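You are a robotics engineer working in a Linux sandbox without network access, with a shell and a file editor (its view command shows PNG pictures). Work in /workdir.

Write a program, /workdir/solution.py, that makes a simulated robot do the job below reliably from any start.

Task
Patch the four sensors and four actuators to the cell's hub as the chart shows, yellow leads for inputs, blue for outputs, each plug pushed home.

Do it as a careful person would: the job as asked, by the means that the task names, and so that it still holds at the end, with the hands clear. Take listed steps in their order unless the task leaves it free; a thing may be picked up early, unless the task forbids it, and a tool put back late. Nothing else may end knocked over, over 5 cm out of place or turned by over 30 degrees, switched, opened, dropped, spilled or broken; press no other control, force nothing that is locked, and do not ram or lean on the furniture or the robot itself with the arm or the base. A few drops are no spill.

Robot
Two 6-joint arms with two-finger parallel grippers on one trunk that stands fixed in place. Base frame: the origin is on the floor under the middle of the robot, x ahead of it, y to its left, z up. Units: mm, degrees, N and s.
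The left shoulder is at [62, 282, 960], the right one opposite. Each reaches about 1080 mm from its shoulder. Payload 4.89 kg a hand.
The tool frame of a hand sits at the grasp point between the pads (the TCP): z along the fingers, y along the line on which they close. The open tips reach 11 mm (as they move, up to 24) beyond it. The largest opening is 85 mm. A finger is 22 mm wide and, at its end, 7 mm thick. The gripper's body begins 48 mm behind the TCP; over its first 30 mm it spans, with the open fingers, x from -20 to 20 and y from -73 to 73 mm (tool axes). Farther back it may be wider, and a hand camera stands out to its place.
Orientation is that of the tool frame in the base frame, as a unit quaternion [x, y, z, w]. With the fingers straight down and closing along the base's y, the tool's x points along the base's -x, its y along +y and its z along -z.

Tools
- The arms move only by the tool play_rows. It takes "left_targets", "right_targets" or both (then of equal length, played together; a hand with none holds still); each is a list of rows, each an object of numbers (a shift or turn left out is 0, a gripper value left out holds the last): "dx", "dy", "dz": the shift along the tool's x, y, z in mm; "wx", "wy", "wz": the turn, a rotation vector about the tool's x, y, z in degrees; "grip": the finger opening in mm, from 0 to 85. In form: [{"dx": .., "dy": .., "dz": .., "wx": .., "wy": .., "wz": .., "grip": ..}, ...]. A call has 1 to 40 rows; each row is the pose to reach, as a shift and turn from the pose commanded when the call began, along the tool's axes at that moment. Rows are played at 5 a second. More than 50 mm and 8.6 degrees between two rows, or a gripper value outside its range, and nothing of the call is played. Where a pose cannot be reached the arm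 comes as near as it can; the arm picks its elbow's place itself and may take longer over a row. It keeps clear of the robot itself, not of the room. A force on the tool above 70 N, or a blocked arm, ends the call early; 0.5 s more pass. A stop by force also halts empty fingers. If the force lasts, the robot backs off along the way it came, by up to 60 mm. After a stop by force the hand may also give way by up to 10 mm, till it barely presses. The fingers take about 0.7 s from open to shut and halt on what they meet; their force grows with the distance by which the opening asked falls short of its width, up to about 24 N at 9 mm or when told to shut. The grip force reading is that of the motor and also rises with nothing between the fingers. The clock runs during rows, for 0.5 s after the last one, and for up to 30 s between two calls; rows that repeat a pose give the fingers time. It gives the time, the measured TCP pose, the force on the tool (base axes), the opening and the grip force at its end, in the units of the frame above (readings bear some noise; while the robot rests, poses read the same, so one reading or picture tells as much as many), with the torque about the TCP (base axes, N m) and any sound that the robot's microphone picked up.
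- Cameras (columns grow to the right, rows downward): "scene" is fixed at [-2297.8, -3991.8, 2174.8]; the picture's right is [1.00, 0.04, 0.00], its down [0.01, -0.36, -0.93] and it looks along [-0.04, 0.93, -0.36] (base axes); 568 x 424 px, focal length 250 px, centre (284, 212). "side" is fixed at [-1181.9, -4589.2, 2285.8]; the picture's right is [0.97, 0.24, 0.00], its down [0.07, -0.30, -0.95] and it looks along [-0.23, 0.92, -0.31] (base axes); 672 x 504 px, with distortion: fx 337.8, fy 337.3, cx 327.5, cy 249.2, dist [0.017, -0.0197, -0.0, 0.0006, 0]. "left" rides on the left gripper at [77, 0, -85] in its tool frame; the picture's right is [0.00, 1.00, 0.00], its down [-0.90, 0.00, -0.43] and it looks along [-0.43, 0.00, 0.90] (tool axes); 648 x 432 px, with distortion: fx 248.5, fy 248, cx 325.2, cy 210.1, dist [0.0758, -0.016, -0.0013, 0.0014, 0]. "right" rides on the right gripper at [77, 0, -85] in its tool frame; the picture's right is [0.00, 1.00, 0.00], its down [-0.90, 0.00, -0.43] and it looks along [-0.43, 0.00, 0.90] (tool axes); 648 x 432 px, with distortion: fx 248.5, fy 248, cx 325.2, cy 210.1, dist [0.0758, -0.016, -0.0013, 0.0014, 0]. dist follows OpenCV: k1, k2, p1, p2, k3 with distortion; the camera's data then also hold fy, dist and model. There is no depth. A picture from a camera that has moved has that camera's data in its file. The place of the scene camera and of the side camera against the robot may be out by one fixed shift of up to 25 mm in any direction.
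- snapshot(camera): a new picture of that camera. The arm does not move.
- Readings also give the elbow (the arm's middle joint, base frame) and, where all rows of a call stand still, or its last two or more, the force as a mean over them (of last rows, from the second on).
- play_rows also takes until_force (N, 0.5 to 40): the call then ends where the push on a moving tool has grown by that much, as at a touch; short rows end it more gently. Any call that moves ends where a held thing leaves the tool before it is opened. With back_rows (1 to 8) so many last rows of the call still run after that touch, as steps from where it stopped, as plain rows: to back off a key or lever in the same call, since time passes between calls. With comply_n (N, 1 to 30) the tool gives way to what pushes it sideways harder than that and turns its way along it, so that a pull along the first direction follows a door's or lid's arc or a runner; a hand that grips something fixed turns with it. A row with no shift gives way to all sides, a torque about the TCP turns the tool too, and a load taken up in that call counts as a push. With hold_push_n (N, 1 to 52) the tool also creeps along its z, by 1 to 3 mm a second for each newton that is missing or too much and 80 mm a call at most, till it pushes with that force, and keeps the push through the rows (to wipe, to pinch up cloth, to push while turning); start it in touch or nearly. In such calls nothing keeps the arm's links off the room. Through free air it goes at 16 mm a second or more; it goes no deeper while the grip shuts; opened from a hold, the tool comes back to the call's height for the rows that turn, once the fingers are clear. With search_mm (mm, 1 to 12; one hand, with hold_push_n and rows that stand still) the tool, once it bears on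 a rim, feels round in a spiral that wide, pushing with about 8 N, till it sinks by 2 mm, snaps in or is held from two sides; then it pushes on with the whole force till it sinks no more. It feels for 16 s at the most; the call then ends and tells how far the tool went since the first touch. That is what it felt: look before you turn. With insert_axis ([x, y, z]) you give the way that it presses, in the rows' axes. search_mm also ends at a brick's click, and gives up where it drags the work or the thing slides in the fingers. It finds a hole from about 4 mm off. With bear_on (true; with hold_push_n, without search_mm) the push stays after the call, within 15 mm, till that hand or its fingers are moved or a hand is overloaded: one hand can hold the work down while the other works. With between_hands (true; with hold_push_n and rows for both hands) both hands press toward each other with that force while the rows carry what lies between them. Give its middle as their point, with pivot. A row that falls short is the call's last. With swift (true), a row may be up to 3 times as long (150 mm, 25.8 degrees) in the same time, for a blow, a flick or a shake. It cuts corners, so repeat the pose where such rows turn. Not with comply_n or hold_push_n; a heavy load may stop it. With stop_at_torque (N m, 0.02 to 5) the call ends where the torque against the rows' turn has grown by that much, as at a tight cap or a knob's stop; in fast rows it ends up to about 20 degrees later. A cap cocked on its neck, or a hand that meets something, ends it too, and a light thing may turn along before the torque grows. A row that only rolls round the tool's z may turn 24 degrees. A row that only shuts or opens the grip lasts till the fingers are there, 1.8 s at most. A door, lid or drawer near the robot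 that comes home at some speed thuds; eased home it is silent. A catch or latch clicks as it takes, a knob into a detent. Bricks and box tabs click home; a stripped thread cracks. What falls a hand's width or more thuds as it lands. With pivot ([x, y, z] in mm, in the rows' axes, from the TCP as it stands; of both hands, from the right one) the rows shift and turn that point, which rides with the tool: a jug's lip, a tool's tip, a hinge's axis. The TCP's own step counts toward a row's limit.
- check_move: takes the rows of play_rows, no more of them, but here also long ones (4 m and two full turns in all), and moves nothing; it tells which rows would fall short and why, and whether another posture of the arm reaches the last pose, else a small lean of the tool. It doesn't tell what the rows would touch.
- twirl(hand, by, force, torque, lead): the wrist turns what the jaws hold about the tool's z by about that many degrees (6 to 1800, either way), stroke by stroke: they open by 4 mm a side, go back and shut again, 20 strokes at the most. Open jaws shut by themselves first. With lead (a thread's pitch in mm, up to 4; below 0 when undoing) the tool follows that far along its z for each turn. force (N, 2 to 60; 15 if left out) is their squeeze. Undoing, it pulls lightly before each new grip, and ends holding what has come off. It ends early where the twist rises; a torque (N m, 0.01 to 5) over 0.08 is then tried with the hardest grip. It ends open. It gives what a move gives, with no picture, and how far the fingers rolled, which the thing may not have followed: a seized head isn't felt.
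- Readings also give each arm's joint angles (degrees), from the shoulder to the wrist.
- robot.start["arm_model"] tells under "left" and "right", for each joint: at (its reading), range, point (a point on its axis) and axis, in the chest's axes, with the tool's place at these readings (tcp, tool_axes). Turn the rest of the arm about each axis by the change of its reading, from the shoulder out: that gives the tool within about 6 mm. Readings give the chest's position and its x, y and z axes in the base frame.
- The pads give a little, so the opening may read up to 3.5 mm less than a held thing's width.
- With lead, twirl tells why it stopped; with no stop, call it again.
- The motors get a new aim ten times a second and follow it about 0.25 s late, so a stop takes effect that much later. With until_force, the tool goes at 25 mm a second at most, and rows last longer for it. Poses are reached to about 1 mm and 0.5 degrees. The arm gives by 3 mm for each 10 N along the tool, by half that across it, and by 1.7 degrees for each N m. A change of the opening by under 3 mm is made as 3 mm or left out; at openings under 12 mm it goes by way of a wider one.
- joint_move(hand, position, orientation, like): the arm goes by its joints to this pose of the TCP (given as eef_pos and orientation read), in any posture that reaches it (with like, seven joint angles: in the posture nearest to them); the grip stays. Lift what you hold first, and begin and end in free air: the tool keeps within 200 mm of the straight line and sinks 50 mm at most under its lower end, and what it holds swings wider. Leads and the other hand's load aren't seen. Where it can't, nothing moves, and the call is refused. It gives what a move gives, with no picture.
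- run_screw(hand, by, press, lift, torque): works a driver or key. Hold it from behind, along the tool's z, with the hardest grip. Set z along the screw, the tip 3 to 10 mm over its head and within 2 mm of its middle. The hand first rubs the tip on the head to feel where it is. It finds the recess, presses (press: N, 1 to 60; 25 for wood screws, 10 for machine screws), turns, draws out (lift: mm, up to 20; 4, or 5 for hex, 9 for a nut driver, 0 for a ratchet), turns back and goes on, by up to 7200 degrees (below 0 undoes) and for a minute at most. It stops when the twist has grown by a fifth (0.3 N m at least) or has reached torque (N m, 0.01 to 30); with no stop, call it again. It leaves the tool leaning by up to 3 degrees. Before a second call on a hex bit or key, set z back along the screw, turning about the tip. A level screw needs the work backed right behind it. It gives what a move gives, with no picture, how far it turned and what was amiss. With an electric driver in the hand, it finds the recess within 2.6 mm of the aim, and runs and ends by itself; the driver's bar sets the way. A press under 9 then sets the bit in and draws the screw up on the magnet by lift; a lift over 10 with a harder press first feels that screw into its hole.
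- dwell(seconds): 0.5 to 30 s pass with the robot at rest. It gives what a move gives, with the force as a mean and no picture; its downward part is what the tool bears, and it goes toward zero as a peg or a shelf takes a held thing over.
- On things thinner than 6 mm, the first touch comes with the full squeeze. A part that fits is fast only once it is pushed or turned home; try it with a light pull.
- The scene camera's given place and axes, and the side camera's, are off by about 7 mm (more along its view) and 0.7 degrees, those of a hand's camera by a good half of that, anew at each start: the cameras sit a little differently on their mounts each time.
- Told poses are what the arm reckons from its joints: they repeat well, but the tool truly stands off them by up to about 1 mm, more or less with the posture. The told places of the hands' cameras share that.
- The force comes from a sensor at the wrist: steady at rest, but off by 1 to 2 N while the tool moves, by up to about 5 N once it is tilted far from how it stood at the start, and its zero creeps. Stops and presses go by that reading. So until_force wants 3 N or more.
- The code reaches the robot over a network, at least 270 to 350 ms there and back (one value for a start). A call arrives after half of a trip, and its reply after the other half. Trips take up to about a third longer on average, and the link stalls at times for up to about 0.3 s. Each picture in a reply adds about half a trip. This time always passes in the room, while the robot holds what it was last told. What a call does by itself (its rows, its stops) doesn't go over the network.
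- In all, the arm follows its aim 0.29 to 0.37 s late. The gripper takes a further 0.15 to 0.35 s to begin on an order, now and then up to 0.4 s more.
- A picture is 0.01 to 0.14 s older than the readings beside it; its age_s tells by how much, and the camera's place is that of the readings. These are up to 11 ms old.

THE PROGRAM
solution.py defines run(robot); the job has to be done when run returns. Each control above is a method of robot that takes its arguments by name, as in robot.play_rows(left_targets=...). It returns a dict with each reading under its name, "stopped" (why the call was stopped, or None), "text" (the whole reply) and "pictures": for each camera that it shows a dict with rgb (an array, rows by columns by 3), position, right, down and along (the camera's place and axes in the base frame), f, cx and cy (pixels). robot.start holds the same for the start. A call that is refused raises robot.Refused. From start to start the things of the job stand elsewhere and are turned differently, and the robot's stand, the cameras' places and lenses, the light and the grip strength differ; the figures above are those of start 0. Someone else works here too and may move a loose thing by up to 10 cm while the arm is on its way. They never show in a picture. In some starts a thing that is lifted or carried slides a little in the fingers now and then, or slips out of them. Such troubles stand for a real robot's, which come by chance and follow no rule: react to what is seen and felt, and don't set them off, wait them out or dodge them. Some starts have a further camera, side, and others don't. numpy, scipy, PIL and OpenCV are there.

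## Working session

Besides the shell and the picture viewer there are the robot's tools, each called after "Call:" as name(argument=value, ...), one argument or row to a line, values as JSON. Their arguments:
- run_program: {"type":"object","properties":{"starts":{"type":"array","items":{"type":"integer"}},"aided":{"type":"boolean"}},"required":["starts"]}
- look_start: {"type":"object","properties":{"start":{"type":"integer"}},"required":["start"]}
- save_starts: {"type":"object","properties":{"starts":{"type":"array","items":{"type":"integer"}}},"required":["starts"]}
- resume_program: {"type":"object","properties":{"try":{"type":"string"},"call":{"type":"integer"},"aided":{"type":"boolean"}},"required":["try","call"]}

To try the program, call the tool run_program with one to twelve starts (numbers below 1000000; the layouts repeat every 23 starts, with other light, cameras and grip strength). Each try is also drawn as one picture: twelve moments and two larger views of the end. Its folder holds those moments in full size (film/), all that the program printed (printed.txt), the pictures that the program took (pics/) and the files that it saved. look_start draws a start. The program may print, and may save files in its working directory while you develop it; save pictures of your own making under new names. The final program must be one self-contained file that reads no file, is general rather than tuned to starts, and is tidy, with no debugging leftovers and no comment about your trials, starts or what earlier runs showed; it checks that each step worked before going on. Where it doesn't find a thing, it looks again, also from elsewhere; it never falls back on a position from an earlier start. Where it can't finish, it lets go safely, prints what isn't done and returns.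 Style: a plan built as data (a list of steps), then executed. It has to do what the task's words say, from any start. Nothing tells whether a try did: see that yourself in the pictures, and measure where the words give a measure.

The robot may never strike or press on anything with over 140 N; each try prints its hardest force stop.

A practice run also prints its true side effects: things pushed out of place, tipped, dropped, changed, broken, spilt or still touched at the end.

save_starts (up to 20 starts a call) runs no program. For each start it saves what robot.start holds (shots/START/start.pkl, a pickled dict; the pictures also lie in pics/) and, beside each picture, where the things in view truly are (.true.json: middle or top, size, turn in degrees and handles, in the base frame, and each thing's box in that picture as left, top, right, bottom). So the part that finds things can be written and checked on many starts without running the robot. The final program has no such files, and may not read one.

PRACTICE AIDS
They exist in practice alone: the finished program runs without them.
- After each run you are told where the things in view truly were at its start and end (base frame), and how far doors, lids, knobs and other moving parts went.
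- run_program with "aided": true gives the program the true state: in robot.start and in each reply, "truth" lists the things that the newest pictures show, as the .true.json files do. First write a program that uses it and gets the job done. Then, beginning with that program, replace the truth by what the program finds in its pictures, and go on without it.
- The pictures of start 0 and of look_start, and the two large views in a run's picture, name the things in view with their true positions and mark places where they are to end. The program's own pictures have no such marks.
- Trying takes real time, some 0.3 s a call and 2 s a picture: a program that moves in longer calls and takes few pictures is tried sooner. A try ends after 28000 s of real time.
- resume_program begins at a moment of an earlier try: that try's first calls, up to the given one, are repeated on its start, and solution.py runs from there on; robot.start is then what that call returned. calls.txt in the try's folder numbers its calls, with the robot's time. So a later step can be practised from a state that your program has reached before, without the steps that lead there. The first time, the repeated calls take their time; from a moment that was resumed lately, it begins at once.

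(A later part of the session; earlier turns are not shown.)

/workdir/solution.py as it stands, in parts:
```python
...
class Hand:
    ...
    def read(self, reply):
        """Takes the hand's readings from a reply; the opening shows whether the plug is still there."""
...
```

Call:
run_program(
  starts=[211,212,213,214,215,216,217,219,220,221,222,300],
)

```text
start 211: the program ran to its end; ended at 1091 s after 475 calls; force stops 0; side effects: none; picture: runs/033_start211/film.png
truly, at the start (base frame, mm): yellow lead middle [794.0, 236.0, 743.0]; yellow plug middle [637.0, 240.0, 746.0], turned -91.0 degrees; yellow plug middle [951.0, 233.0, 746.0], turned -91.0 degrees; yellow lead middle [810.0, 278.0, 743.0]; yellow plug middle [653.0, 279.0, 746.0], turned -90.0 degrees; yellow plug middle [967.0, 279.0, 746.0], turned -90.0 degrees; yellow lead middle [784.0, 316.0, 743.0]; yellow plug middle [628.0, 323.0, 746.0], turned -92.0 degrees; yellow plug middle [941.0, 311.0, 746.0], turned -92.0 degrees; yellow lead middle [899.0, 396.0, 743.0]; yellow plug middle [743.0, 408.0, 746.0], turned -94.0 degrees; yellow plug middle [1056.0, 386.0, 746.0], turned -94.0 degrees; blue lead middle [817.0, -220.0, 743.0]; blue plug middle [661.0, -220.0, 746.0], turned -90.0 degrees; blue plug middle [974.0, -221.0, 746.0], turned -90.0 degrees; blue lead middle [829.0, -262.0, 743.0]
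truly, at the end (base frame, mm): yellow lead middle [801.0, 87.0, 836.0]; yellow plug middle [729.0, 114.0, 791.0], turned 164.0 degrees; yellow plug middle [802.0, 30.0, 791.0], turned 147.0 degrees; yellow lead middle [877.0, 86.0, 809.0]; yellow plug middle [793.0, 114.0, 791.0], turned 173.0 degrees; yellow plug middle [906.0, 30.0, 791.0], turned 154.0 degrees; yellow lead middle [916.0, 72.0, 864.0]; yellow plug middle [923.0, 113.0, 791.0], turned 172.0 degrees; yellow plug middle [854.0, 30.0, 791.0], turned 155.0 degrees; yellow lead middle [826.0, 61.0, 861.0]; yellow plug middle [859.0, 113.0, 791.0], turned 166.0 degrees; yellow plug middle [750.0, 30.0, 791.0], turned 147.0 degrees; blue lead middle [821.0, -69.0, 815.0]; blue plug middle [729.0, -94.0, 791.0], turned 7.0 degrees; blue plug middle [854.0, -10.0, 791.0], turned 23.0 degrees; blue lead middle [803.0, -46.0, 859.0]
truly, parts that move: brown spares box lid flap turns from 90 (shut) to 0 (open) degrees: 0 at the start, 0 to 0 on the way, 0 at the end; brown spares box right lid wing turns from 90 (shut) to 0 (open) degrees: 0 at the start, 0 to 0 on the way, 0 at the end
All eight leads are patched.

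start 212: the program ran to its end; ended at 1124 s after 490 calls; force stops 0; side effects: none; picture: runs/033_start212/film.png
truly, at the start (base frame, mm): yellow lead middle [856.0, 128.0, 743.0]; yellow plug middle [699.0, 120.0, 746.0], turned -87.0 degrees; yellow plug middle [1012.0, 137.0, 746.0], turned -87.0 degrees; yellow lead middle [873.0, 193.0, 743.0]; yellow plug middle [717.0, 180.0, 746.0], turned -85.0 degrees; yellow plug middle [1029.0, 208.0, 746.0], turned -85.0 degrees; yellow lead middle [810.0, 218.0, 743.0]; yellow plug middle [653.0, 219.0, 746.0], turned -90.0 degrees; yellow plug middle [967.0, 219.0, 746.0], turned -90.0 degrees; yellow lead middle [927.0, 285.0, 743.0]; yellow plug middle [771.0, 305.0, 746.0], turned -97.0 degrees; yellow plug middle [1083.0, 268.0, 746.0], turned -97.0 degrees; blue lead middle [807.0, -322.0, 743.0]; blue plug middle [650.0, -318.0, 746.0], turned -92.0 degrees; blue plug middle [963.0, -328.0, 746.0], turned -92.0 degrees; blue lead middle [893.0, -409.0, 743.0]
truly, at the end (base frame, mm): yellow lead middle [827.0, -39.0, 859.0]; yellow plug middle [859.0, 14.0, 791.0], turned 173.0 degrees; yellow plug middle [750.0, -70.0, 791.0], turned 139.0 degrees; yellow lead middle [913.0, -24.0, 865.0]; yellow plug middle [923.0, 14.0, 791.0], turned -175.0 degrees; yellow plug middle [853.0, -71.0, 792.0], turned 149.0 degrees; yellow lead middle [878.0, -14.0, 809.0]; yellow plug middle [794.0, 14.0, 791.0], turned 170.0 degrees; yellow plug middle [906.0, -70.0, 791.0], turned 154.0 degrees; yellow lead middle [800.0, -13.0, 838.0]; yellow plug middle [729.0, 14.0, 791.0], turned 163.0 degrees; yellow plug middle [801.0, -71.0, 792.0], turned 150.0 degrees; blue lead middle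 [821.0, -170.0, 815.0]; blue plug middle [729.0, -194.0, 792.0], turned 10.0 degrees; blue plug middle [854.0, -110.0, 791.0], turned 27.0 degrees; blue lead middle [795.0, -166.0, 863.0]
truly, parts that move: brown spares box lid flap turns from 90 (shut) to 0 (open) degrees: 0 at the start, 0 to 0 on the way, 0 at the end; brown spares box lid turns from 90 (shut) to 0 (open) degrees: 0 at the start, 0 to 0 on the way, 0 at the end; brown spares box left lid wing turns from 90 (shut) to 0 (open) degrees: 0 at the start, 0 to 0 on the way, 0 at the end; brown spares box right lid wing turns from 90 (shut) to 0 (open) degrees: 0 at the start, 0 to 0 on the way, 0 at the end; brown spares box back wall turns from 90 (shut) to 0 (open) degrees: -0 at the start, -0 to -0 on the way, -0 at the end; brown spares box right back ear turns from 90 (shut) to 0 (open) degrees: 0 at the start, 0 to 0 on the way, 0 at the end; brown spares box left back ear turns from 90 (shut) to 0 (open) degrees: 0 at the start, 0 to 0 on the way, 0 at the end
All eight leads are patched.

start 213: the program ran to its end; ended at 1106 s after 481 calls; force stops 0; side effects: none; picture: runs/033_start213/film.png
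truly, at the start (base frame, mm): yellow lead middle [906.0, 292.0, 744.0]; yellow plug middle [751.0, 312.0, 746.0], turned -96.0 degrees; yellow plug middle [1062.0, 273.0, 746.0], turned -95.0 degrees; yellow lead middle [823.0, 287.0, 743.0]; yellow plug middle [668.0, 265.0, 746.0], turned -85.0 degrees; yellow plug middle [978.0, 310.0, 746.0], turned -86.0 degrees; yellow lead middle [798.0, 348.0, 743.0]; yellow plug middle [641.0, 343.0, 746.0], turned -88.0 degrees; yellow plug middle [954.0, 355.0, 746.0], turned -88.0 degrees; yellow lead middle [844.0, 402.0, 743.0]; yellow plug middle [688.0, 410.0, 746.0], turned -93.0 degrees; yellow plug middle [1001.0, 395.0, 746.0], turned -93.0 degrees; blue lead middle [813.0, -155.0, 743.0]; blue plug middle [656.0, -159.0, 746.0], turned -89.0 degrees; blue plug middle [970.0, -153.0, 746.0], turned -89.0 degrees; blue lead middle [820.0, -202.0, 743.0]
truly, at the end (base frame, mm): yellow lead middle [801.0, 137.0, 838.0]; yellow plug middle [729.0, 164.0, 791.0], turned 165.0 degrees; yellow plug middle [802.0, 80.0, 791.0], turned 148.0 degrees; yellow lead middle [827.0, 118.0, 862.0]; yellow plug middle [859.0, 163.0, 791.0], turned -176.0 degrees; yellow plug middle [750.0, 80.0, 791.0], turned 144.0 degrees; yellow lead middle [917.0, 122.0, 863.0]; yellow plug middle [924.0, 164.0, 791.0], turned 173.0 degrees; yellow plug middle [854.0, 80.0, 791.0], turned 153.0 degrees; yellow lead middle [882.0, 136.0, 818.0]; yellow plug middle [794.0, 164.0, 791.0], turned 164.0 degrees; yellow plug middle [906.0, 80.0, 791.0], turned 146.0 degrees; blue lead middle [925.0, -10.0, 812.0]; blue plug middle [859.0, -44.0, 792.0], turned 8.0 degrees; blue plug middle [906.0, 40.0, 791.0], turned 24.0 degrees; blue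 lead middle [883.0, 8.0, 859.0]
truly, parts that move: brown spares box lid flap turns from 90 (shut) to 0 (open) degrees: 0 at the start, 0 to 0 on the way, 0 at the end; brown spares box lid turns from 90 (shut) to 0 (open) degrees: 0 at the start, 0 to 0 on the way, 0 at the end; brown spares box right lid wing turns from 90 (shut) to 0 (open) degrees: 0 at the start, 0 to 0 on the way, 0 at the end; brown spares box left lid wing turns from 90 (shut) to 0 (open) degrees: 0 at the start, 0 to 0 on the way, 0 at the end; brown spares box right back ear turns from 90 (shut) to 0 (open) degrees: 0 at the start, 0 to 0 on the way, 0 at the end; brown spares box back wall turns from 90 (shut) to 0 (open) degrees: -0 at the start, -0 to -0 on the way, -0 at the end; brown spares box left back ear turns from 90 (shut) to 0 (open) degrees: 0 at the start, 0 to 0 on the way, 0 at the end
All eight leads are patched.

start 214: the program ran to its end; ended at 1086 s after 475 calls; force stops 0; side effects: none; picture: runs/033_start214/film.png
truly, at the start (base frame, mm): yellow lead middle [809.0, 179.0, 743.0]; yellow plug middle [652.0, 180.0, 746.0], turned -90.0 degrees; yellow plug middle [966.0, 179.0, 746.0], turned -90.0 degrees; yellow lead middle [810.0, 228.0, 743.0]; yellow plug middle [653.0, 229.0, 746.0], turned -90.0 degrees; yellow plug middle [967.0, 229.0, 746.0], turned -90.0 degrees; yellow lead middle [793.0, 264.0, 743.0]; yellow plug middle [636.0, 261.0, 746.0], turned -89.0 degrees; yellow plug middle [949.0, 269.0, 746.0], turned -89.0 degrees; yellow lead middle [799.0, 317.0, 743.0]; yellow plug middle [643.0, 306.0, 746.0], turned -85.0 degrees; yellow plug middle [955.0, 331.0, 746.0], turned -85.0 degrees; blue lead middle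 [894.0, -301.0, 743.0]; blue plug middle [739.0, -275.0, 746.0], turned -100.0 degrees; blue plug middle [1048.0, -329.0, 746.0], turned -100.0 degrees; blue lead middle [785.0, -314.0, 743.0]
truly, at the end (base frame, mm): yellow lead middle [917.0, 14.0, 859.0]; yellow plug middle [923.0, 64.0, 791.0], turned 160.0 degrees; yellow plug middle [854.0, -20.0, 791.0], turned 149.0 degrees; yellow lead middle [803.0, 42.0, 834.0]; yellow plug middle [728.0, 64.0, 791.0], turned 171.0 degrees; yellow plug middle [802.0, -21.0, 791.0], turned 155.0 degrees; yellow lead middle [877.0, 36.0, 808.0]; yellow plug middle [794.0, 64.0, 791.0], turned 176.0 degrees; yellow plug middle [906.0, -21.0, 791.0], turned 151.0 degrees; yellow lead middle [826.0, 12.0, 861.0]; yellow plug middle [859.0, 64.0, 791.0], turned 161.0 degrees; yellow plug middle [750.0, -20.0, 791.0], turned 148.0 degrees; blue lead middle [804.0, -106.0, 862.0]; blue plug middle [794.0, -144.0, 791.0], turned 8.0 degrees; blue plug middle [750.0, -60.0, 791.0], turned 25.0 degrees; blue lead middle [921.0, -112.0, 839.0]
truly, parts that move: brown spares box lid flap turns from 90 (shut) to 0 (open) degrees: 0 at the start, 0 to 0 on the way, 0 at the end; brown spares box lid turns from 90 (shut) to 0 (open) degrees: 0 at the start, 0 to 0 on the way, 0 at the end; brown spares box right lid wing turns from 90 (shut) to 0 (open) degrees: 0 at the start, 0 to 0 on the way, 0 at the end; brown spares box left lid wing turns from 90 (shut) to 0 (open) degrees: 0 at the start, 0 to 0 on the way, 0 at the end; brown spares box back wall turns from 90 (shut) to 0 (open) degrees: -0 at the start, -0 to -0 on the way, -0 at the end; brown spares box right back ear turns from 90 (shut) to 0 (open) degrees: 0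 at the start, 0 to 0 on the way, 0 at the end; brown spares box left back ear turns from 90 (shut) to 0 (open) degrees: 0 at the start, 0 to 0 on the way, 0 at the end
All eight leads are patched.

start 215: the program ran to its end; ended at 1104 s after 482 calls; force stops 0; side effects: none; picture: runs/033_start215/film.png
truly, at the start (base frame, mm): yellow lead middle [856.0, 213.0, 743.0]; yellow plug middle [702.0, 236.0, 746.0], turned -99.0 degrees; yellow plug middle [1011.0, 188.0, 746.0], turned -104.0 degrees; yellow lead middle [793.0, 259.0, 743.0]; yellow plug middle [637.0, 263.0, 746.0], turned -91.0 degrees; yellow plug middle [950.0, 257.0, 746.0], turned -91.0 degrees; yellow lead middle [811.0, 356.0, 745.0]; yellow plug middle [664.0, 409.0, 746.0], turned -107.0 degrees; yellow plug middle [959.0, 305.0, 746.0], turned -110.0 degrees; yellow lead middle [827.0, 384.0, 743.0]; yellow plug middle [675.0, 349.0, 746.0], turned -82.0 degrees; yellow plug middle [978.0, 427.0, 746.0], turned -77.0 degrees; blue lead middle [812.0, -209.0, 743.0]; blue plug middle [655.0, -210.0, 746.0], turned -90.0 degrees; blue plug middle [969.0, -209.0, 746.0], turned -90.0 degrees; blue lead middle [812.0, -286.0, 744.0]
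truly, at the end (base frame, mm): yellow lead middle [802.0, 87.0, 836.0]; yellow plug middle [729.0, 113.0, 791.0], turned 167.0 degrees; yellow plug middle [802.0, 30.0, 791.0], turned 149.0 degrees; yellow lead middle [878.0, 86.0, 809.0]; yellow plug middle [794.0, 114.0, 791.0], turned 173.0 degrees; yellow plug middle [906.0, 30.0, 791.0], turned 153.0 degrees; yellow lead middle [823.0, 61.0, 861.0]; yellow plug middle [859.0, 114.0, 791.0], turned 18.0 degrees; yellow plug middle [750.0, 30.0, 791.0], turned -78.0 degrees; yellow lead middle [918.0, 66.0, 859.0]; yellow plug middle [924.0, 114.0, 791.0], turned 162.0 degrees; yellow plug middle [854.0, 30.0, 791.0], turned 151.0 degrees; blue lead middle [922.0, -61.0, 809.0]; blue plug middle [859.0, -94.0, 791.0], turned 7.0 degrees; blue plug middle [906.0, -10.0, 791.0], turned 23.0 degrees; blue lead middle [883.0, -41.0, 859.0]
truly, parts that move: brown spares box lid turns from 90 (shut) to 0 (open) degrees: 0 at the start, 0 to 0 on the way, 0 at the end; brown spares box lid flap turns from 90 (shut) to 0 (open) degrees: 0 at the start, 0 to 0 on the way, 0 at the end; brown spares box right lid wing turns from 90 (shut) to 0 (open) degrees: 0 at the start, 0 to 0 on the way, 0 at the end; brown spares box left lid wing turns from 90 (shut) to 0 (open) degrees: 0 at the start, 0 to 0 on the way, 0 at the end; brown spares box right back ear turns from 90 (shut) to 0 (open) degrees: 0 at the start, 0 to 0 on the way, 0 at the end; brown spares box back wall turns from 90 (shut) to 0 (open) degrees: -0 at the start, -0 to -0 on the way, -0 at the end; brown spares box left back ear turns from 90 (shut) to 0 (open) degrees: 0 at the start, 0 to 0 on the way, 0 at the end
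All eight leads are patched.

start 216: the program ran to its end; ended at 1154 s after 484 calls; force stops 0; side effects: none; picture: runs/033_start216/film.png
truly, at the start (base frame, mm): yellow lead middle [798.0, 231.0, 743.0]; yellow plug middle [642.0, 244.0, 746.0], turned -94.0 degrees; yellow plug middle [954.0, 221.0, 746.0], turned -94.0 degrees; yellow lead middle [825.0, 272.0, 743.0]; yellow plug middle [669.0, 282.0, 746.0], turned -93.0 degrees; yellow plug middle [982.0, 264.0, 746.0], turned -93.0 degrees; yellow lead middle [781.0, 290.0, 746.0]; yellow plug middle [626.0, 310.0, 746.0], turned 86.0 degrees; yellow plug middle [931.0, 246.0, 746.0], turned 69.0 degrees; yellow lead middle [874.0, 346.0, 743.0]; yellow plug middle [721.0, 382.0, 746.0], turned -102.0 degrees; yellow plug middle [1024.0, 301.0, 746.0], turned -112.0 degrees; blue lead middle [822.0, -218.0, 743.0]; blue plug middle [665.0, -222.0, 746.0], turned -89.0 degrees; blue plug middle [978.0, -214.0, 746.0], turned -87.0 degrees; blue lead middle [810.0, -257.0, 745.0]
truly, at the end (base frame, mm): yellow lead middle [801.0, 87.0, 837.0]; yellow plug middle [729.0, 114.0, 791.0], turned 163.0 degrees; yellow plug middle [802.0, 30.0, 791.0], turned 147.0 degrees; yellow lead middle [917.0, 72.0, 864.0]; yellow plug middle [924.0, 113.0, 791.0], turned 173.0 degrees; yellow plug middle [854.0, 30.0, 791.0], turned 153.0 degrees; yellow lead middle [882.0, 83.0, 814.0]; yellow plug middle [794.0, 113.0, 791.0], turned -48.0 degrees; yellow plug middle [906.0, 30.0, 791.0], turned -5.0 degrees; yellow lead middle [827.0, 60.0, 860.0]; yellow plug middle [859.0, 113.0, 791.0], turned 159.0 degrees; yellow plug middle [750.0, 30.0, 791.0], turned 147.0 degrees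; blue lead middle [883.0, -51.0, 862.0]; blue plug middle [923.0, -94.0, 791.0], turned 8.0 degrees; blue plug middle [802.0, -11.0, 791.0], turned 26.0 degrees; blue lead middle [922.0, -63.0, 838.0]
truly, parts that move: brown spares box lid flap turns from 90 (shut) to 0 (open) degrees: 0 at the start, 0 to 0 on the way, 0 at the end; brown spares box lid turns from 90 (shut) to 0 (open) degrees: 0 at the start, 0 to 0 on the way, 0 at the end; brown spares box right lid wing turns from 90 (shut) to 0 (open) degrees: 0 at the start, 0 to 0 on the way, 0 at the end; brown spares box left lid wing turns from 90 (shut) to 0 (open) degrees: 0 at the start, 0 to 0 on the way, 0 at the end; brown spares box back wall turns from 90 (shut) to 0 (open) degrees: -0 at the start, -0 to -0 on the way, -0 at the end; brown spares box right back ear turns from 90 (shut) to 0 (open) degrees: 0 at the start, 0 to 0 on the way, 0 at the end; brown spares box left back ear turns from 90 (shut) to 0 (open) degrees: 0 at the start, 0 to 0 on the way, 0 at the end
All eight leads are patched.

start 217: the program ran to its end; ended at 1080 s after 487 calls; force stops 0; side effects: none; picture: runs/033_start217/film.png
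truly, at the start (base frame, mm): yellow lead middle [874.0, 189.0, 743.0]; yellow plug middle [717.0, 189.0, 746.0], turned -90.0 degrees; yellow plug middle [1030.0, 191.0, 746.0], turned -90.0 degrees; yellow lead middle [784.0, 216.0, 743.0]; yellow plug middle [627.0, 226.0, 746.0], turned -93.0 degrees; yellow plug middle [940.0, 209.0, 746.0], turned -93.0 degrees; yellow lead middle [849.0, 260.0, 743.0]; yellow plug middle [693.0, 275.0, 746.0], turned -95.0 degrees; yellow plug middle [1005.0, 247.0, 746.0], turned -95.0 degrees; yellow lead middle [818.0, 319.0, 743.0]; yellow plug middle [664.0, 348.0, 746.0], turned -100.0 degrees; yellow plug middle [972.0, 293.0, 746.0], turned -100.0 degrees; blue lead middle [812.0, -257.0, 743.0]; blue plug middle [655.0, -246.0, 746.0], turned -94.0 degrees; blue plug middle [968.0, -270.0, 746.0], turned -94.0 degrees; blue lead middle [884.0, -320.0, 744.0]
truly, at the end (base frame, mm): yellow lead middle [917.0, 15.0, 860.0]; yellow plug middle [923.0, 63.0, 791.0], turned 166.0 degrees; yellow plug middle [854.0, -20.0, 791.0], turned 147.0 degrees; yellow lead middle [877.0, 36.0, 808.0]; yellow plug middle [794.0, 64.0, 791.0], turned 172.0 degrees; yellow plug middle [906.0, -20.0, 791.0], turned 153.0 degrees; yellow lead middle [803.0, 43.0, 834.0]; yellow plug middle [729.0, 64.0, 791.0], turned 172.0 degrees; yellow plug middle [802.0, -20.0, 791.0], turned 154.0 degrees; yellow lead middle [826.0, 12.0, 860.0]; yellow plug middle [859.0, 64.0, 791.0], turned 163.0 degrees; yellow plug middle [750.0, -20.0, 791.0], turned 146.0 degrees; blue lead middle [821.0, -119.0, 816.0]; blue plug middle [729.0, -144.0, 791.0], turned 8.0 degrees; blue plug middle [854.0, -60.0, 791.0], turned 25.0 degrees; blue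 lead middle [882.0, -100.0, 862.0]
truly, parts that move: brown spares box lid flap turns from 90 (shut) to 0 (open) degrees: 0 at the start, 0 to 0 on the way, 0 at the end; brown spares box lid turns from 90 (shut) to 0 (open) degrees: 0 at the start, 0 to 0 on the way, 0 at the end; brown spares box left lid wing turns from 90 (shut) to 0 (open) degrees: 0 at the start, 0 to 0 on the way, 0 at the end; brown spares box right lid wing turns from 90 (shut) to 0 (open) degrees: 0 at the start, 0 to 0 on the way, 0 at the end; brown spares box back wall turns from 90 (shut) to 0 (open) degrees: -0 at the start, -0 to -0 on the way, -0 at the end; brown spares box right back ear turns from 90 (shut) to 0 (open) degrees: 0 at the start, 0 to 0 on the way, 0 at the end; brown spares box left back ear turns from 90 (shut) to 0 (open) degrees: 0 at the start, 0 to 0 on the way, 0 at the end
All eight leads are patched.

start 219: the program ran to its end; ended at 1125 s after 475 calls; force stops 0; side effects: none; picture: runs/033_start219/film.png
truly, at the start (base frame, mm): yellow lead middle [785.0, 134.0, 743.0]; yellow plug middle [629.0, 126.0, 746.0], turned -86.0 degrees; yellow plug middle [941.0, 145.0, 746.0], turned -86.0 degrees; yellow lead middle [798.0, 176.0, 743.0]; yellow plug middle [641.0, 170.0, 746.0], turned -87.0 degrees; yellow plug middle [954.0, 184.0, 746.0], turned -87.0 degrees; yellow lead middle [875.0, 207.0, 743.0]; yellow plug middle [719.0, 200.0, 746.0], turned -87.0 degrees; yellow plug middle [1032.0, 215.0, 746.0], turned -87.0 degrees; yellow lead middle [805.0, 269.0, 743.0]; yellow plug middle [648.0, 267.0, 746.0], turned -89.0 degrees; yellow plug middle [962.0, 273.0, 746.0], turned -89.0 degrees; blue lead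 middle [789.0, -300.0, 743.0]; blue plug middle [634.0, -277.0, 746.0], turned -99.0 degrees; blue plug middle [945.0, -320.0, 746.0], turned -97.0 degrees; blue lead middle [810.0, -359.0, 744.0]
truly, at the end (base frame, mm): yellow lead middle [825.0, -37.0, 861.0]; yellow plug middle [859.0, 14.0, 791.0], turned 164.0 degrees; yellow plug middle [750.0, -70.0, 791.0], turned 148.0 degrees; yellow lead middle [915.0, -27.0, 864.0]; yellow plug middle [923.0, 14.0, 791.0], turned 172.0 degrees; yellow plug middle [854.0, -70.0, 791.0], turned 152.0 degrees; yellow lead middle [804.0, -8.0, 833.0]; yellow plug middle [729.0, 14.0, 791.0], turned 175.0 degrees; yellow plug middle [802.0, -70.0, 791.0], turned 153.0 degrees; yellow lead middle [882.0, -13.0, 816.0]; yellow plug middle [794.0, 14.0, 791.0], turned 161.0 degrees; yellow plug middle [906.0, -70.0, 791.0], turned 146.0 degrees; blue lead middle [821.0, -168.0, 815.0]; blue plug middle [729.0, -194.0, 791.0], turned -7.0 degrees; blue plug middle [854.0, -110.0, 791.0], turned 45.0 degrees; blue lead middle [924.0, -161.0, 838.0]
truly, parts that move: brown spares box lid turns from 90 (shut) to 0 (open) degrees: 0 at the start, 0 to 0 on the way, 0 at the end; brown spares box lid flap turns from 90 (shut) to 0 (open) degrees: 0 at the start, 0 to 0 on the way, 0 at the end; brown spares box right lid wing turns from 90 (shut) to 0 (open) degrees: 0 at the start, 0 to 0 on the way, 0 at the end; brown spares box left lid wing turns from 90 (shut) to 0 (open) degrees: 0 at the start, 0 to 0 on the way, 0 at the end; brown spares box back wall turns from 90 (shut) to 0 (open) degrees: -0 at the start, -0 to -0 on the way, -0 at the end; brown spares box right back ear turns from 90 (shut) to 0 (open) degrees: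 0 at the start, 0 to 0 on the way, 0 at the end; brown spares box left back ear turns from 90 (shut) to 0 (open) degrees: 0 at the start, 0 to 0 on the way, 0 at the end
All eight leads are patched.

start 220: the program ran to its end; ended at 1091 s after 478 calls; force stops 0; side effects: none; picture: runs/033_start220/film.png
truly, at the start (base frame, mm): yellow lead middle [897.0, 259.0, 746.0]; yellow plug middle [756.0, 322.0, 750.0], turned -118.0 degrees; yellow plug middle [1050.0, 246.0, 746.0], turned -83.0 degrees; yellow lead middle [779.0, 389.0, 746.0]; yellow plug middle [733.0, 245.0, 746.0], turned -38.0 degrees; yellow plug middle [760.0, 540.0, 749.0], turned 18.0 degrees; yellow lead middle [802.0, 315.0, 743.0]; yellow plug middle [646.0, 324.0, 746.0], turned -93.0 degrees; yellow plug middle [959.0, 303.0, 746.0], turned -94.0 degrees; yellow lead middle [781.0, 395.0, 743.0]; yellow plug middle [624.0, 392.0, 746.0], turned -89.0 degrees; yellow plug middle [938.0, 400.0, 746.0], turned -89.0 degrees; blue lead middle [782.0, -199.0, 743.0]; blue plug middle [625.0, -199.0, 746.0], turned -90.0 degrees; blue plug middle [939.0, -201.0, 746.0], turned -90.0 degrees; blue lead middle [785.0, -258.0, 743.0]
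truly, at the end (base frame, mm): yellow lead middle [807.0, 87.0, 837.0]; yellow plug middle [729.0, 114.0, 791.0], turned -95.0 degrees; yellow plug middle [802.0, 30.0, 791.0], turned 46.0 degrees; yellow lead middle [823.0, 62.0, 863.0]; yellow plug middle [859.0, 113.0, 791.0], turned 49.0 degrees; yellow plug middle [750.0, 30.0, 791.0], turned -95.0 degrees; yellow lead middle [918.0, 74.0, 863.0]; yellow plug middle [923.0, 114.0, 791.0], turned -176.0 degrees; yellow plug middle [854.0, 30.0, 791.0], turned 147.0 degrees; yellow lead middle [882.0, 88.0, 823.0]; yellow plug middle [794.0, 114.0, 791.0], turned 167.0 degrees; yellow plug middle [906.0, 30.0, 791.0], turned 149.0 degrees; blue lead middle [925.0, -61.0, 813.0]; blue plug middle [859.0, -95.0, 791.0], turned 8.0 degrees; blue plug middle [906.0, -10.0, 791.0], turned 24.0 degrees; blue lead middle [819.0, -70.0, 835.0]
truly, parts that move: brown spares box lid flap turns from 90 (shut) to 0 (open) degrees: -0 at the start, -0 to -0 on the way, -0 at the end; brown spares box lid turns from 90 (shut) to 0 (open) degrees: -0 at the start, -0 to -0 on the way, 0 at the end; brown spares box right lid wing turns from 90 (shut) to 0 (open) degrees: 0 at the start, 0 to 0 on the way, 0 at the end; brown spares box back wall turns from 90 (shut) to 0 (open) degrees: 0 at the start, 0 to 0 on the way, -0 at the end; brown spares box left back ear turns from 90 (shut) to 0 (open) degrees: 0 at the start, 0 to 0 on the way, 0 at the end; brown spares box left lid wing turns from 90 (shut) to 0 (open) degrees: 0 at the start, 0 to 0 on the way, 0 at the end; brown spares box right back ear turns from 90 (shut) to 0 (open) degrees: 0 at the start, 0 to 0 on the way, 0 at the end
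All eight leads are patched.

start 221: the program ran to its end; ended at 1084 s after 485 calls; force stops 0; side effects: none; picture: runs/033_start221/film.png
truly, at the start (base frame, mm): yellow lead middle [795.0, 182.0, 743.0]; yellow plug middle [639.0, 170.0, 746.0], turned -85.0 degrees; yellow plug middle [951.0, 196.0, 746.0], turned -85.0 degrees; yellow lead middle [805.0, 223.0, 743.0]; yellow plug middle [649.0, 212.0, 746.0], turned -85.0 degrees; yellow plug middle [961.0, 237.0, 746.0], turned -85.0 degrees; yellow lead middle [810.0, 268.0, 743.0]; yellow plug middle [653.0, 269.0, 746.0], turned -90.0 degrees; yellow plug middle [967.0, 269.0, 746.0], turned -90.0 degrees; yellow lead middle [783.0, 356.0, 743.0]; yellow plug middle [629.0, 384.0, 746.0], turned -100.0 degrees; yellow plug middle [938.0, 330.0, 746.0], turned -100.0 degrees; blue lead middle [825.0, -260.0, 743.0]; blue plug middle [668.0, -252.0, 746.0], turned -93.0 degrees; blue plug middle [981.0, -271.0, 746.0], turned -93.0 degrees; blue lead middle [886.0, -310.0, 743.0]
truly, at the end (base frame, mm): yellow lead middle [802.0, 38.0, 836.0]; yellow plug middle [729.0, 64.0, 791.0], turned 160.0 degrees; yellow plug middle [802.0, -21.0, 791.0], turned 149.0 degrees; yellow lead middle [826.0, 20.0, 862.0]; yellow plug middle [858.0, 64.0, 791.0], turned 173.0 degrees; yellow plug middle [750.0, -20.0, 791.0], turned 153.0 degrees; yellow lead middle [877.0, 36.0, 808.0]; yellow plug middle [794.0, 64.0, 791.0], turned 173.0 degrees; yellow plug middle [906.0, -20.0, 791.0], turned 153.0 degrees; yellow lead middle [916.0, 15.0, 860.0]; yellow plug middle [923.0, 64.0, 791.0], turned 163.0 degrees; yellow plug middle [854.0, -21.0, 791.0], turned 147.0 degrees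; blue lead middle [924.0, -111.0, 812.0]; blue plug middle [859.0, -145.0, 791.0], turned 8.0 degrees; blue plug middle [906.0, -60.0, 791.0], turned 27.0 degrees; blue lead middle [803.0, -99.0, 859.0]
truly, parts that move: brown spares box lid turns from 90 (shut) to 0 (open) degrees: 0 at the start, 0 to 0 on the way, 0 at the end; brown spares box lid flap turns from 90 (shut) to 0 (open) degrees: 0 at the start, 0 to 0 on the way, 0 at the end; brown spares box right lid wing turns from 90 (shut) to 0 (open) degrees: 0 at the start, 0 to 0 on the way, 0 at the end; brown spares box left lid wing turns from 90 (shut) to 0 (open) degrees: 0 at the start, 0 to 0 on the way, 0 at the end; brown spares box right back ear turns from 90 (shut) to 0 (open) degrees: 0 at the start, 0 to 0 on the way, 0 at the end; brown spares box back wall turns from 90 (shut) to 0 (open) degrees: -0 at the start, -0 to -0 on the way, -0 at the end; brown spares box left back ear turns from 90 (shut) to 0 (open) degrees: 0 at the start, 0 to 0 on the way, 0 at the end
All eight leads are patched.

start 222: the program ran to its end; ended at 1110 s after 484 calls; force stops 0; side effects: none; picture: runs/033_start222/film.png
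truly, at the start (base frame, mm): yellow lead middle [828.0, 241.0, 743.0]; yellow plug middle [671.0, 236.0, 746.0], turned -88.0 degrees; yellow plug middle [984.0, 247.0, 746.0], turned -88.0 degrees; yellow lead middle [804.0, 277.0, 743.0]; yellow plug middle [647.0, 274.0, 746.0], turned -89.0 degrees; yellow plug middle [961.0, 281.0, 746.0], turned -89.0 degrees; yellow lead middle [837.0, 313.0, 743.0]; yellow plug middle [680.0, 316.0, 746.0], turned -91.0 degrees; yellow plug middle [994.0, 312.0, 746.0], turned -91.0 degrees; yellow lead middle [850.0, 345.0, 743.0]; yellow plug middle [693.0, 348.0, 746.0], turned -90.0 degrees; yellow plug middle [1007.0, 345.0, 746.0], turned -91.0 degrees; blue lead middle [801.0, -211.0, 743.0]; blue plug middle [645.0, -197.0, 746.0], turned -95.0 degrees; blue plug middle [957.0, -227.0, 746.0], turned -96.0 degrees; blue lead middle [810.0, -259.0, 743.0]
truly, at the end (base frame, mm): yellow lead middle [800.0, 86.0, 845.0]; yellow plug middle [729.0, 114.0, 791.0], turned 161.0 degrees; yellow plug middle [802.0, 30.0, 791.0], turned 147.0 degrees; yellow lead middle [826.0, 70.0, 863.0]; yellow plug middle [859.0, 114.0, 791.0], turned 174.0 degrees; yellow plug middle [750.0, 30.0, 791.0], turned 152.0 degrees; yellow lead middle [916.0, 74.0, 864.0]; yellow plug middle [923.0, 114.0, 791.0], turned 173.0 degrees; yellow plug middle [854.0, 30.0, 791.0], turned 154.0 degrees; yellow lead middle [882.0, 87.0, 830.0]; yellow plug middle [794.0, 114.0, 791.0], turned 165.0 degrees; yellow plug middle [906.0, 29.0, 791.0], turned 146.0 degrees; blue lead middle [883.0, -50.0, 862.0]; blue plug middle [924.0, -94.0, 791.0], turned 7.0 degrees; blue plug middle [802.0, -10.0, 791.0], turned 25.0 degrees; blue lead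 middle [819.0, -69.0, 833.0]
truly, parts that move: brown spares box lid flap turns from 90 (shut) to 0 (open) degrees: 0 at the start, 0 to 0 on the way, 0 at the end; brown spares box lid turns from 90 (shut) to 0 (open) degrees: 0 at the start, 0 to 0 on the way, 0 at the end; brown spares box right lid wing turns from 90 (shut) to 0 (open) degrees: 0 at the start, 0 to 0 on the way, 0 at the end; brown spares box left lid wing turns from 90 (shut) to 0 (open) degrees: 0 at the start, 0 to 0 on the way, 0 at the end; brown spares box back wall turns from 90 (shut) to 0 (open) degrees: -0 at the start, -0 to -0 on the way, -0 at the end; brown spares box right back ear turns from 90 (shut) to 0 (open) degrees: 0 at the start, 0 to 0 on the way, 0 at the end; brown spares box left back ear turns from 90 (shut) to 0 (open) degrees: 0 at the start, 0 to 0 on the way, 0 at the end
All eight leads are patched.

start 300: the program ran to its end; ended at 1107 s after 477 calls; force stops 0; side effects: none; picture: runs/033_start300/film.png
truly, at the start (base frame, mm): yellow lead middle [815.0, 132.0, 743.0]; yellow plug middle [659.0, 123.0, 746.0], turned -86.0 degrees; yellow plug middle [972.0, 143.0, 746.0], turned -86.0 degrees; yellow lead middle [843.0, 173.0, 743.0]; yellow plug middle [687.0, 162.0, 746.0], turned -86.0 degrees; yellow plug middle [999.0, 186.0, 746.0], turned -86.0 degrees; yellow lead middle [791.0, 262.0, 744.0]; yellow plug middle [641.0, 216.0, 746.0], turned -73.0 degrees; yellow plug middle [940.0, 310.0, 747.0], turned -72.0 degrees; yellow lead middle [862.0, 296.0, 743.0]; yellow plug middle [713.0, 344.0, 746.0], turned -108.0 degrees; yellow plug middle [1011.0, 249.0, 746.0], turned -108.0 degrees; blue lead middle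 [804.0, -303.0, 743.0]; blue plug middle [648.0, -307.0, 746.0], turned -89.0 degrees; blue plug middle [961.0, -300.0, 746.0], turned -89.0 degrees; blue lead middle [886.0, -460.0, 745.0]
truly, at the end (base frame, mm): yellow lead middle [882.0, -13.0, 819.0]; yellow plug middle [794.0, 14.0, 791.0], turned 163.0 degrees; yellow plug middle [906.0, -70.0, 791.0], turned 149.0 degrees; yellow lead middle [918.0, -28.0, 863.0]; yellow plug middle [924.0, 14.0, 791.0], turned 171.0 degrees; yellow plug middle [854.0, -70.0, 791.0], turned 152.0 degrees; yellow lead middle [827.0, -32.0, 861.0]; yellow plug middle [858.0, 14.0, 791.0], turned -164.0 degrees; yellow plug middle [750.0, -70.0, 791.0], turned 131.0 degrees; yellow lead middle [800.0, -11.0, 839.0]; yellow plug middle [728.0, 14.0, 791.0], turned 163.0 degrees; yellow plug middle [802.0, -70.0, 791.0], turned 151.0 degrees; blue lead middle [923.0, -160.0, 810.0]; blue plug middle [859.0, -194.0, 791.0], turned 8.0 degrees; blue plug middle [906.0, -110.0, 791.0], turned 26.0 degrees; blue lead middle [802.0, -157.0, 863.0]
truly, parts that move: brown spares box lid flap turns from 90 (shut) to 0 (open) degrees: 0 at the start, 0 to 0 on the way, 0 at the end; brown spares box lid turns from 90 (shut) to 0 (open) degrees: 0 at the start, 0 to 0 on the way, 0 at the end; brown spares box back wall turns from 90 (shut) to 0 (open) degrees: -0 at the start, -0 to -0 on the way, -0 at the end; brown spares box right lid wing turns from 90 (shut) to 0 (open) degrees: 0 at the start, 0 to 0 on the way, 0 at the end; brown spares box left lid wing turns from 90 (shut) to 0 (open) degrees: 0 at the start, 0 to 0 on the way, 0 at the end; brown spares box right back ear turns from 90 (shut) to 0 (open) degrees: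 0 at the start, 0 to 0 on the way, 0 at the end; brown spares box left back ear turns from 90 (shut) to 0 (open) degrees: 0 at the start, 0 to 0 on the way, 0 at the end
All eight leads are patched.
```

```bash
cd /workdir/dev; cat endview.py; python3 endview.py 033 right; ls ../runs/033_start211; ls ../runs/033_start211/film; for d in ../runs/033_start*; do echo $d; cat $d/printed.txt; done
```

```text
import sys,glob,cv2,numpy as np,os
ims=[]
for d in sorted(glob.glob(f'/workdir/runs/{sys.argv[1]}_start*')):
    side=sys.argv[2]
    lines=[l for l in open(d+'/calls.txt')]
    fs=sorted(glob.glob(d+f'/pics/*_{side}.png'),key=lambda f:int(os.path.basename(f).split('_')[0]))
    im=cv2.imread(fs[-1])[::-1,::-1]
    h,w=im.shape[:2]
    im=cv2.resize(im[h//2-130:h//2+110,w//2-170:w//2+170].copy(),None,fx=1.25,fy=1.25,interpolation=cv2.INTER_CUBIC)
    cv2.putText(im,d[-8:],(4,14),0,.5,(0,0,255),1); ims.append(im)
while len(ims)%3: ims.append(ims[0]*0)
cv2.imwrite('/workdir/view/v.png',np.vstack([np.hstack(ims[i:i+3]) for i in range(0,len(ims),3)]))
calls.txt
film
film.png
pics
printed.txt
solution.py
00_0s.png
01_35s.png
02_61s.png
03_115s.png
04_165s.png
05_230s.png
06_342s.png
07_430s.png
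08_627s.png
09_861s.png
10_958s.png
11_1091s.png
../runs/033_start211
All eight leads are patched.
../runs/033_start212
All eight leads are patched.
../runs/033_start213
All eight leads are patched.
../runs/033_start214
All eight leads are patched.
../runs/033_start215
All eight leads are patched.
../runs/033_start216
All eight leads are patched.
../runs/033_start217
All eight leads are patched.
../runs/033_start219
All eight leads are patched.
../runs/033_start220
All eight leads are patched.
../runs/033_start221
All eight leads are patched.
../runs/033_start222
All eight leads are patched.
../runs/033_start300
All eight leads are patched.
```

View /workdir/view/v.png

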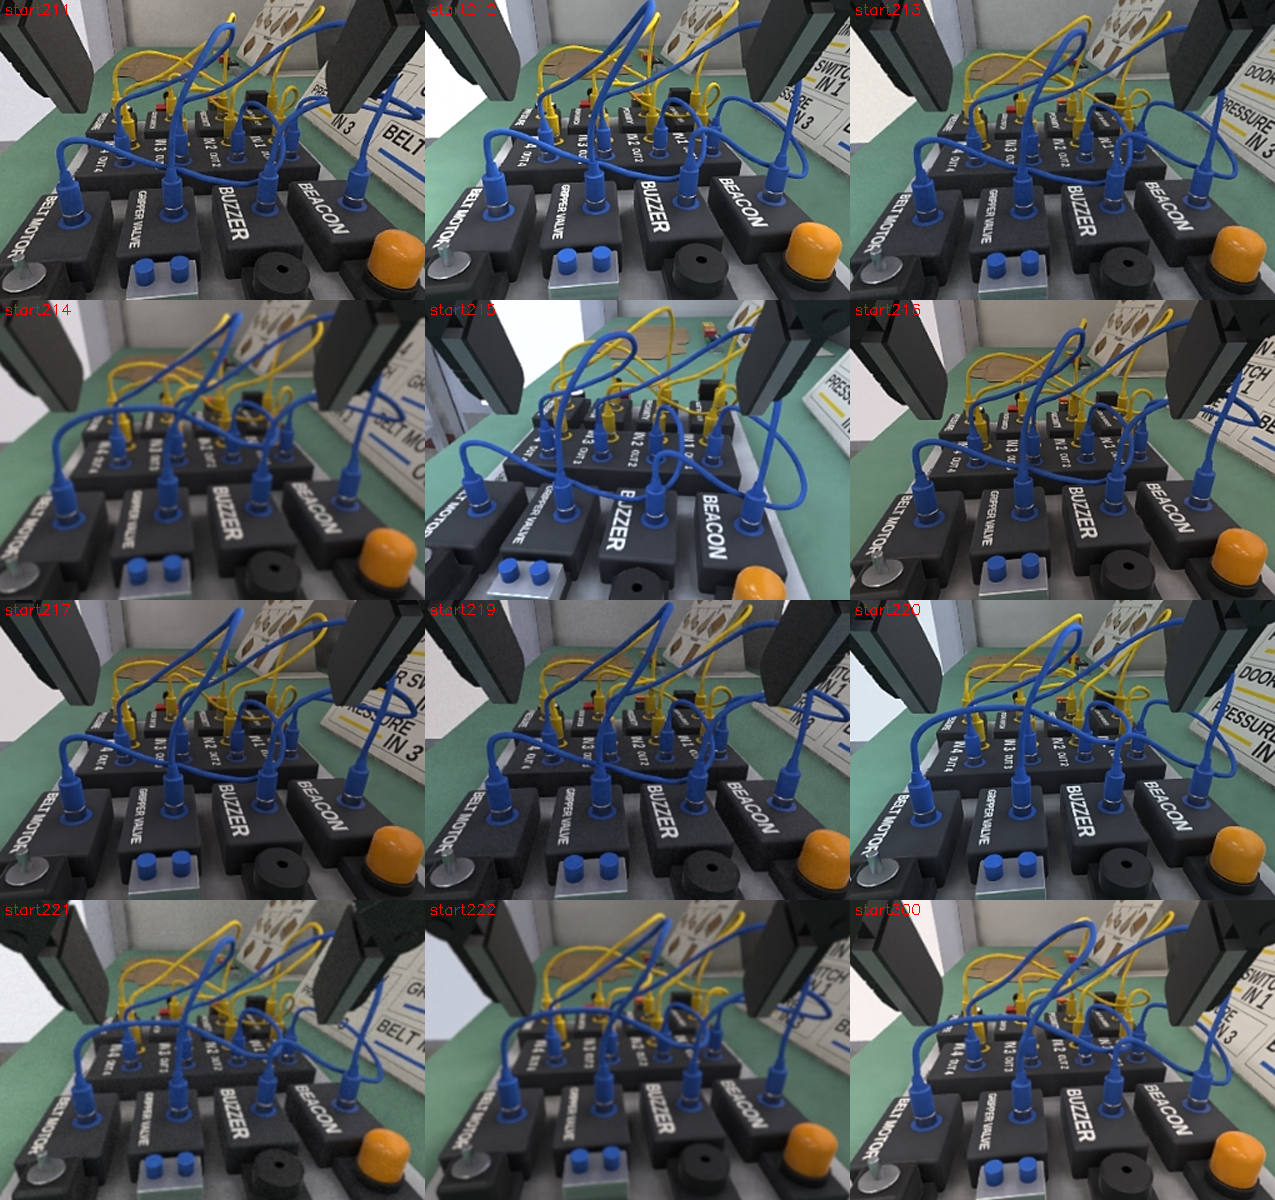

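```bash
cd /workdir; cmp solution.py runs/033_start211/solution.py && echo same; head -5 runs/033_start211/calls.txt | cut -c1-300; tail -3 runs/033_start211/calls.txt | cut -c1-300
for d in runs/033_start*; do echo -n "$d: "; python3 - "$d" <<'E'
import sys,re,collections
L=open(sys.argv[1]+'/calls.txt').read().splitlines()
c=collections.Counter()
for l in L:
    for k in ('thud','click','snap','crack','search_mm','Refused','refused','snapshot','joint_move','left the','stopped'):
        if k in l: c[k]+=1
print(len(L),dict(c))
E
done
grep -nE "open\(|imread|imwrite|np\.load|pickle|truth|import os|import sys|print\(" solution.py
python3 - <<'E'
import cv2,glob,numpy as np
ims=[]
for d in sorted(glob.glob('/workdir/runs/033_start*')):
    f=sorted(glob.glob(d+'/film/11_*'))[0]
    im=cv2.imread(f); 
    im=cv2.resize(im,(420,int(420*im.shape[0]/im.shape[1])),interpolation=cv2.INTER_AREA)
    cv2.putText(im,d[-8:],(4,14),0,.5,(0,0,255),1); ims.append(im)
cv2.imwrite('/workdir/view/ends033.png',np.vstack([np.hstack(ims[i:i+3]) for i in range(0,12,3)]))
E
```

```text
same
1 1.9 s play_rows
2 4.7 s play_rows
3 5.0 s snapshot
4 7.9 s play_rows
5 8.2 s snapshot
473 1085.7 s play_rows
474 1086.1 s snapshot
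475 1090.5 s play_rows
runs/033_start211: 475 {'snap': 151, 'snapshot': 151}
runs/033_start212: 490 {'snap': 151, 'snapshot': 151}
runs/033_start213: 481 {'snap': 151, 'snapshot': 151}
runs/033_start214: 475 {'snap': 151, 'snapshot': 151}
runs/033_start215: 482 {'snap': 153, 'snapshot': 153}
runs/033_start216: 484 {'snap': 151, 'snapshot': 151}
runs/033_start217: 487 {'snap': 151, 'snapshot': 151}
runs/033_start219: 475 {'snap': 151, 'snapshot': 151}
runs/033_start220: 478 {'snap': 151, 'snapshot': 151}
runs/033_start221: 485 {'snap': 154, 'snapshot': 154}
runs/033_start222: 484 {'snap': 151, 'snapshot': 151}
runs/033_start300: 477 {'snap': 152, 'snapshot': 152}
1473:        print(f"{name}: {trouble}")
1493:    print(f"Not done: no plug is home in {', '.join(missing)}." if missing else "All eight leads are patched.")
```

View /workdir/view/ends033.png

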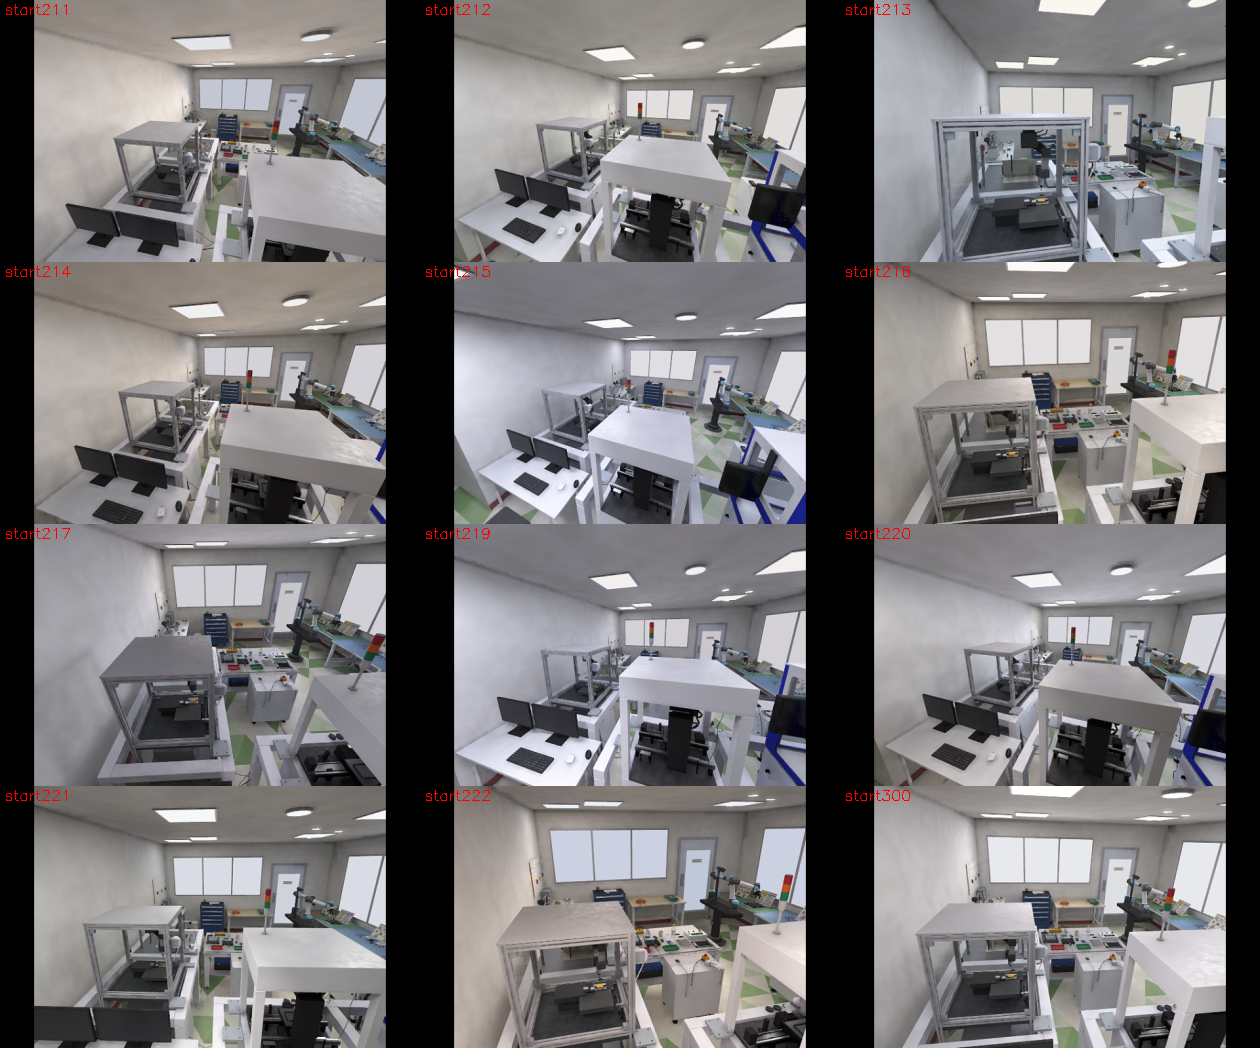

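```bash
cd /workdir; sed -n 1385,1493p solution.py
```

```text
        doubtful = set(self.seated)
        for hand in self.rig.hands:
            for pose in filter(hand.reaches, (self.view_pose(hand, view) for view in CHECK_VIEWS)):
                if any(SIDES[JACK_COLOURS[jack]] == hand.side for jack in doubtful):
                    self.park(self.rig.other(hand))
                    self.travel(hand, pose, grip=WIDE_OPEN)
                    view = hand.look()
                    doubtful = {jack for jack in doubtful
                                if not stands_at(view, JACK_COLOURS[jack], self.seated_plug(hand, jack))}
        self.seated -= doubtful

    # ------------------------------------------------------------ after trouble

    def unplug(self, jacks):
        """Makes ready for a new try: draws a single seated plug out again if its partner can't follow it."""
        for jack, empty in permutations(jacks):
            if jack in self.seated and empty not in self.seated and not self.hand_for(empty).ready:
                self.pull_out(jack, empty)
        if self.seated.isdisjoint(jacks):
            self.rise()

    def pull_out(self, jack, empty):
        """Takes the plug out of the jack, while its partner is kept near the empty one."""
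        hand, other, colour = self.hand_for(jack), self.hand_for(empty), JACK_COLOURS[jack]
        plug, azimuth = self.seated_plug(hand, jack), self.jack_azimuth(jack)
        if other.plug:
            other.move(self.over_jack(empty, 75).shifted(other.side * 30 * LEFT), stride=20)
        else:
            self.park(other)
        grasp = upright_grasp(plug, azimuth)
        self.travel(hand, grasp.shifted(-60 * grasp.axes[:, 2]), grip=PASS_OPENING)
        self.close_on(hand, colour, plug, azimuth)
        hand.move(hand.pose.shifted(25 * UP), stride=4)
        self.seated.remove(jack)
        self.still_ready(hand, colour)

    def rise(self):
        """Lifts what the hands hold over the board clear of it."""
        low = [hand for hand in self.holders() if self.is_over_board(hand.pose.position)]
        if low:
            self.rig.move({hand: [hand.above(hand.pose)] for hand in low}, stride=25)

    def give_up(self, jacks):
        """Leaves the lead on the bench, or on the board if one of its plugs is in."""
        if self.holders() and self.seated.isdisjoint(jacks):
            self.rise()
            self.lay_down()
        for hand in self.holders():
            self.let_go(hand)
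        self.park(*self.rig.hands)


# ---------------------------------------------------------------- the plan

@dataclass
class Task:
    """Steps, each an action with its arguments. After trouble they are taken again from the first;
    if the tries run out, the fallback steps follow."""
    name: str
    steps: list
    tries: int
    fallback: list = ()


def opening_plan(job):
    return [*(Task(f"find the board with the {hand.name} hand", [(job.survey, hand)], 3) for hand in job.rig.hands),
            Task("read the chart", [(job.study_chart,)], 2)]


def patching_plan(job):
    """A task for each lead, from the hub's far row to its near one, so that no cord is in the way."""
    plan = []
    for row, colour in product(range(4), SIDES):
        jacks = port, device = PORTS[colour][row], job.wiring[PORTS[colour][row]]
        steps = [(job.unplug, jacks), (job.take_lead, jacks),
                 *((job.catch, jack, jacks) for jack in (port, device, port)), (job.carry, jacks),
                 (job.plug_in, port), (job.leave, port), (job.plug_in, device), (job.leave, device),
                 (job.confirm, jacks)]
        plan.append(Task(f"patch {device} to {port}", steps, 12, [(job.give_up, jacks)]))
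    return [*plan, Task("inspect the board", [(job.inspect,)], 2)]


def take_steps(name, steps):
    """Takes the steps in their order, and tells whether all of them worked. A fit that breaks down is trouble too."""
    try:
        for action, *arguments in steps:
            action(*arguments)
    except (Trouble, ValueError) as trouble:
        print(f"{name}: {trouble}")
        return False
    return True


def execute(task):
    """Tries the task till it works, else falls back; tells whether it worked."""
    if any(take_steps(task.name, task.steps) for _ in range(task.tries)):
        return True
    any(take_steps(task.name, task.fallback) for _ in range(3))
    return False


def run(robot):
    job = Job(robot)
    if all(map(execute, opening_plan(job))):
        for task in patching_plan(job):
            execute(task)
    execute(Task("clear the hands", [(job.park, *job.rig.hands)], 3))
    missing = [jack for jack in JACKS if jack not in job.seated]
    print(f"Not done: no plug is home in {', '.join(missing)}." if missing else "All eight leads are patched.")
```

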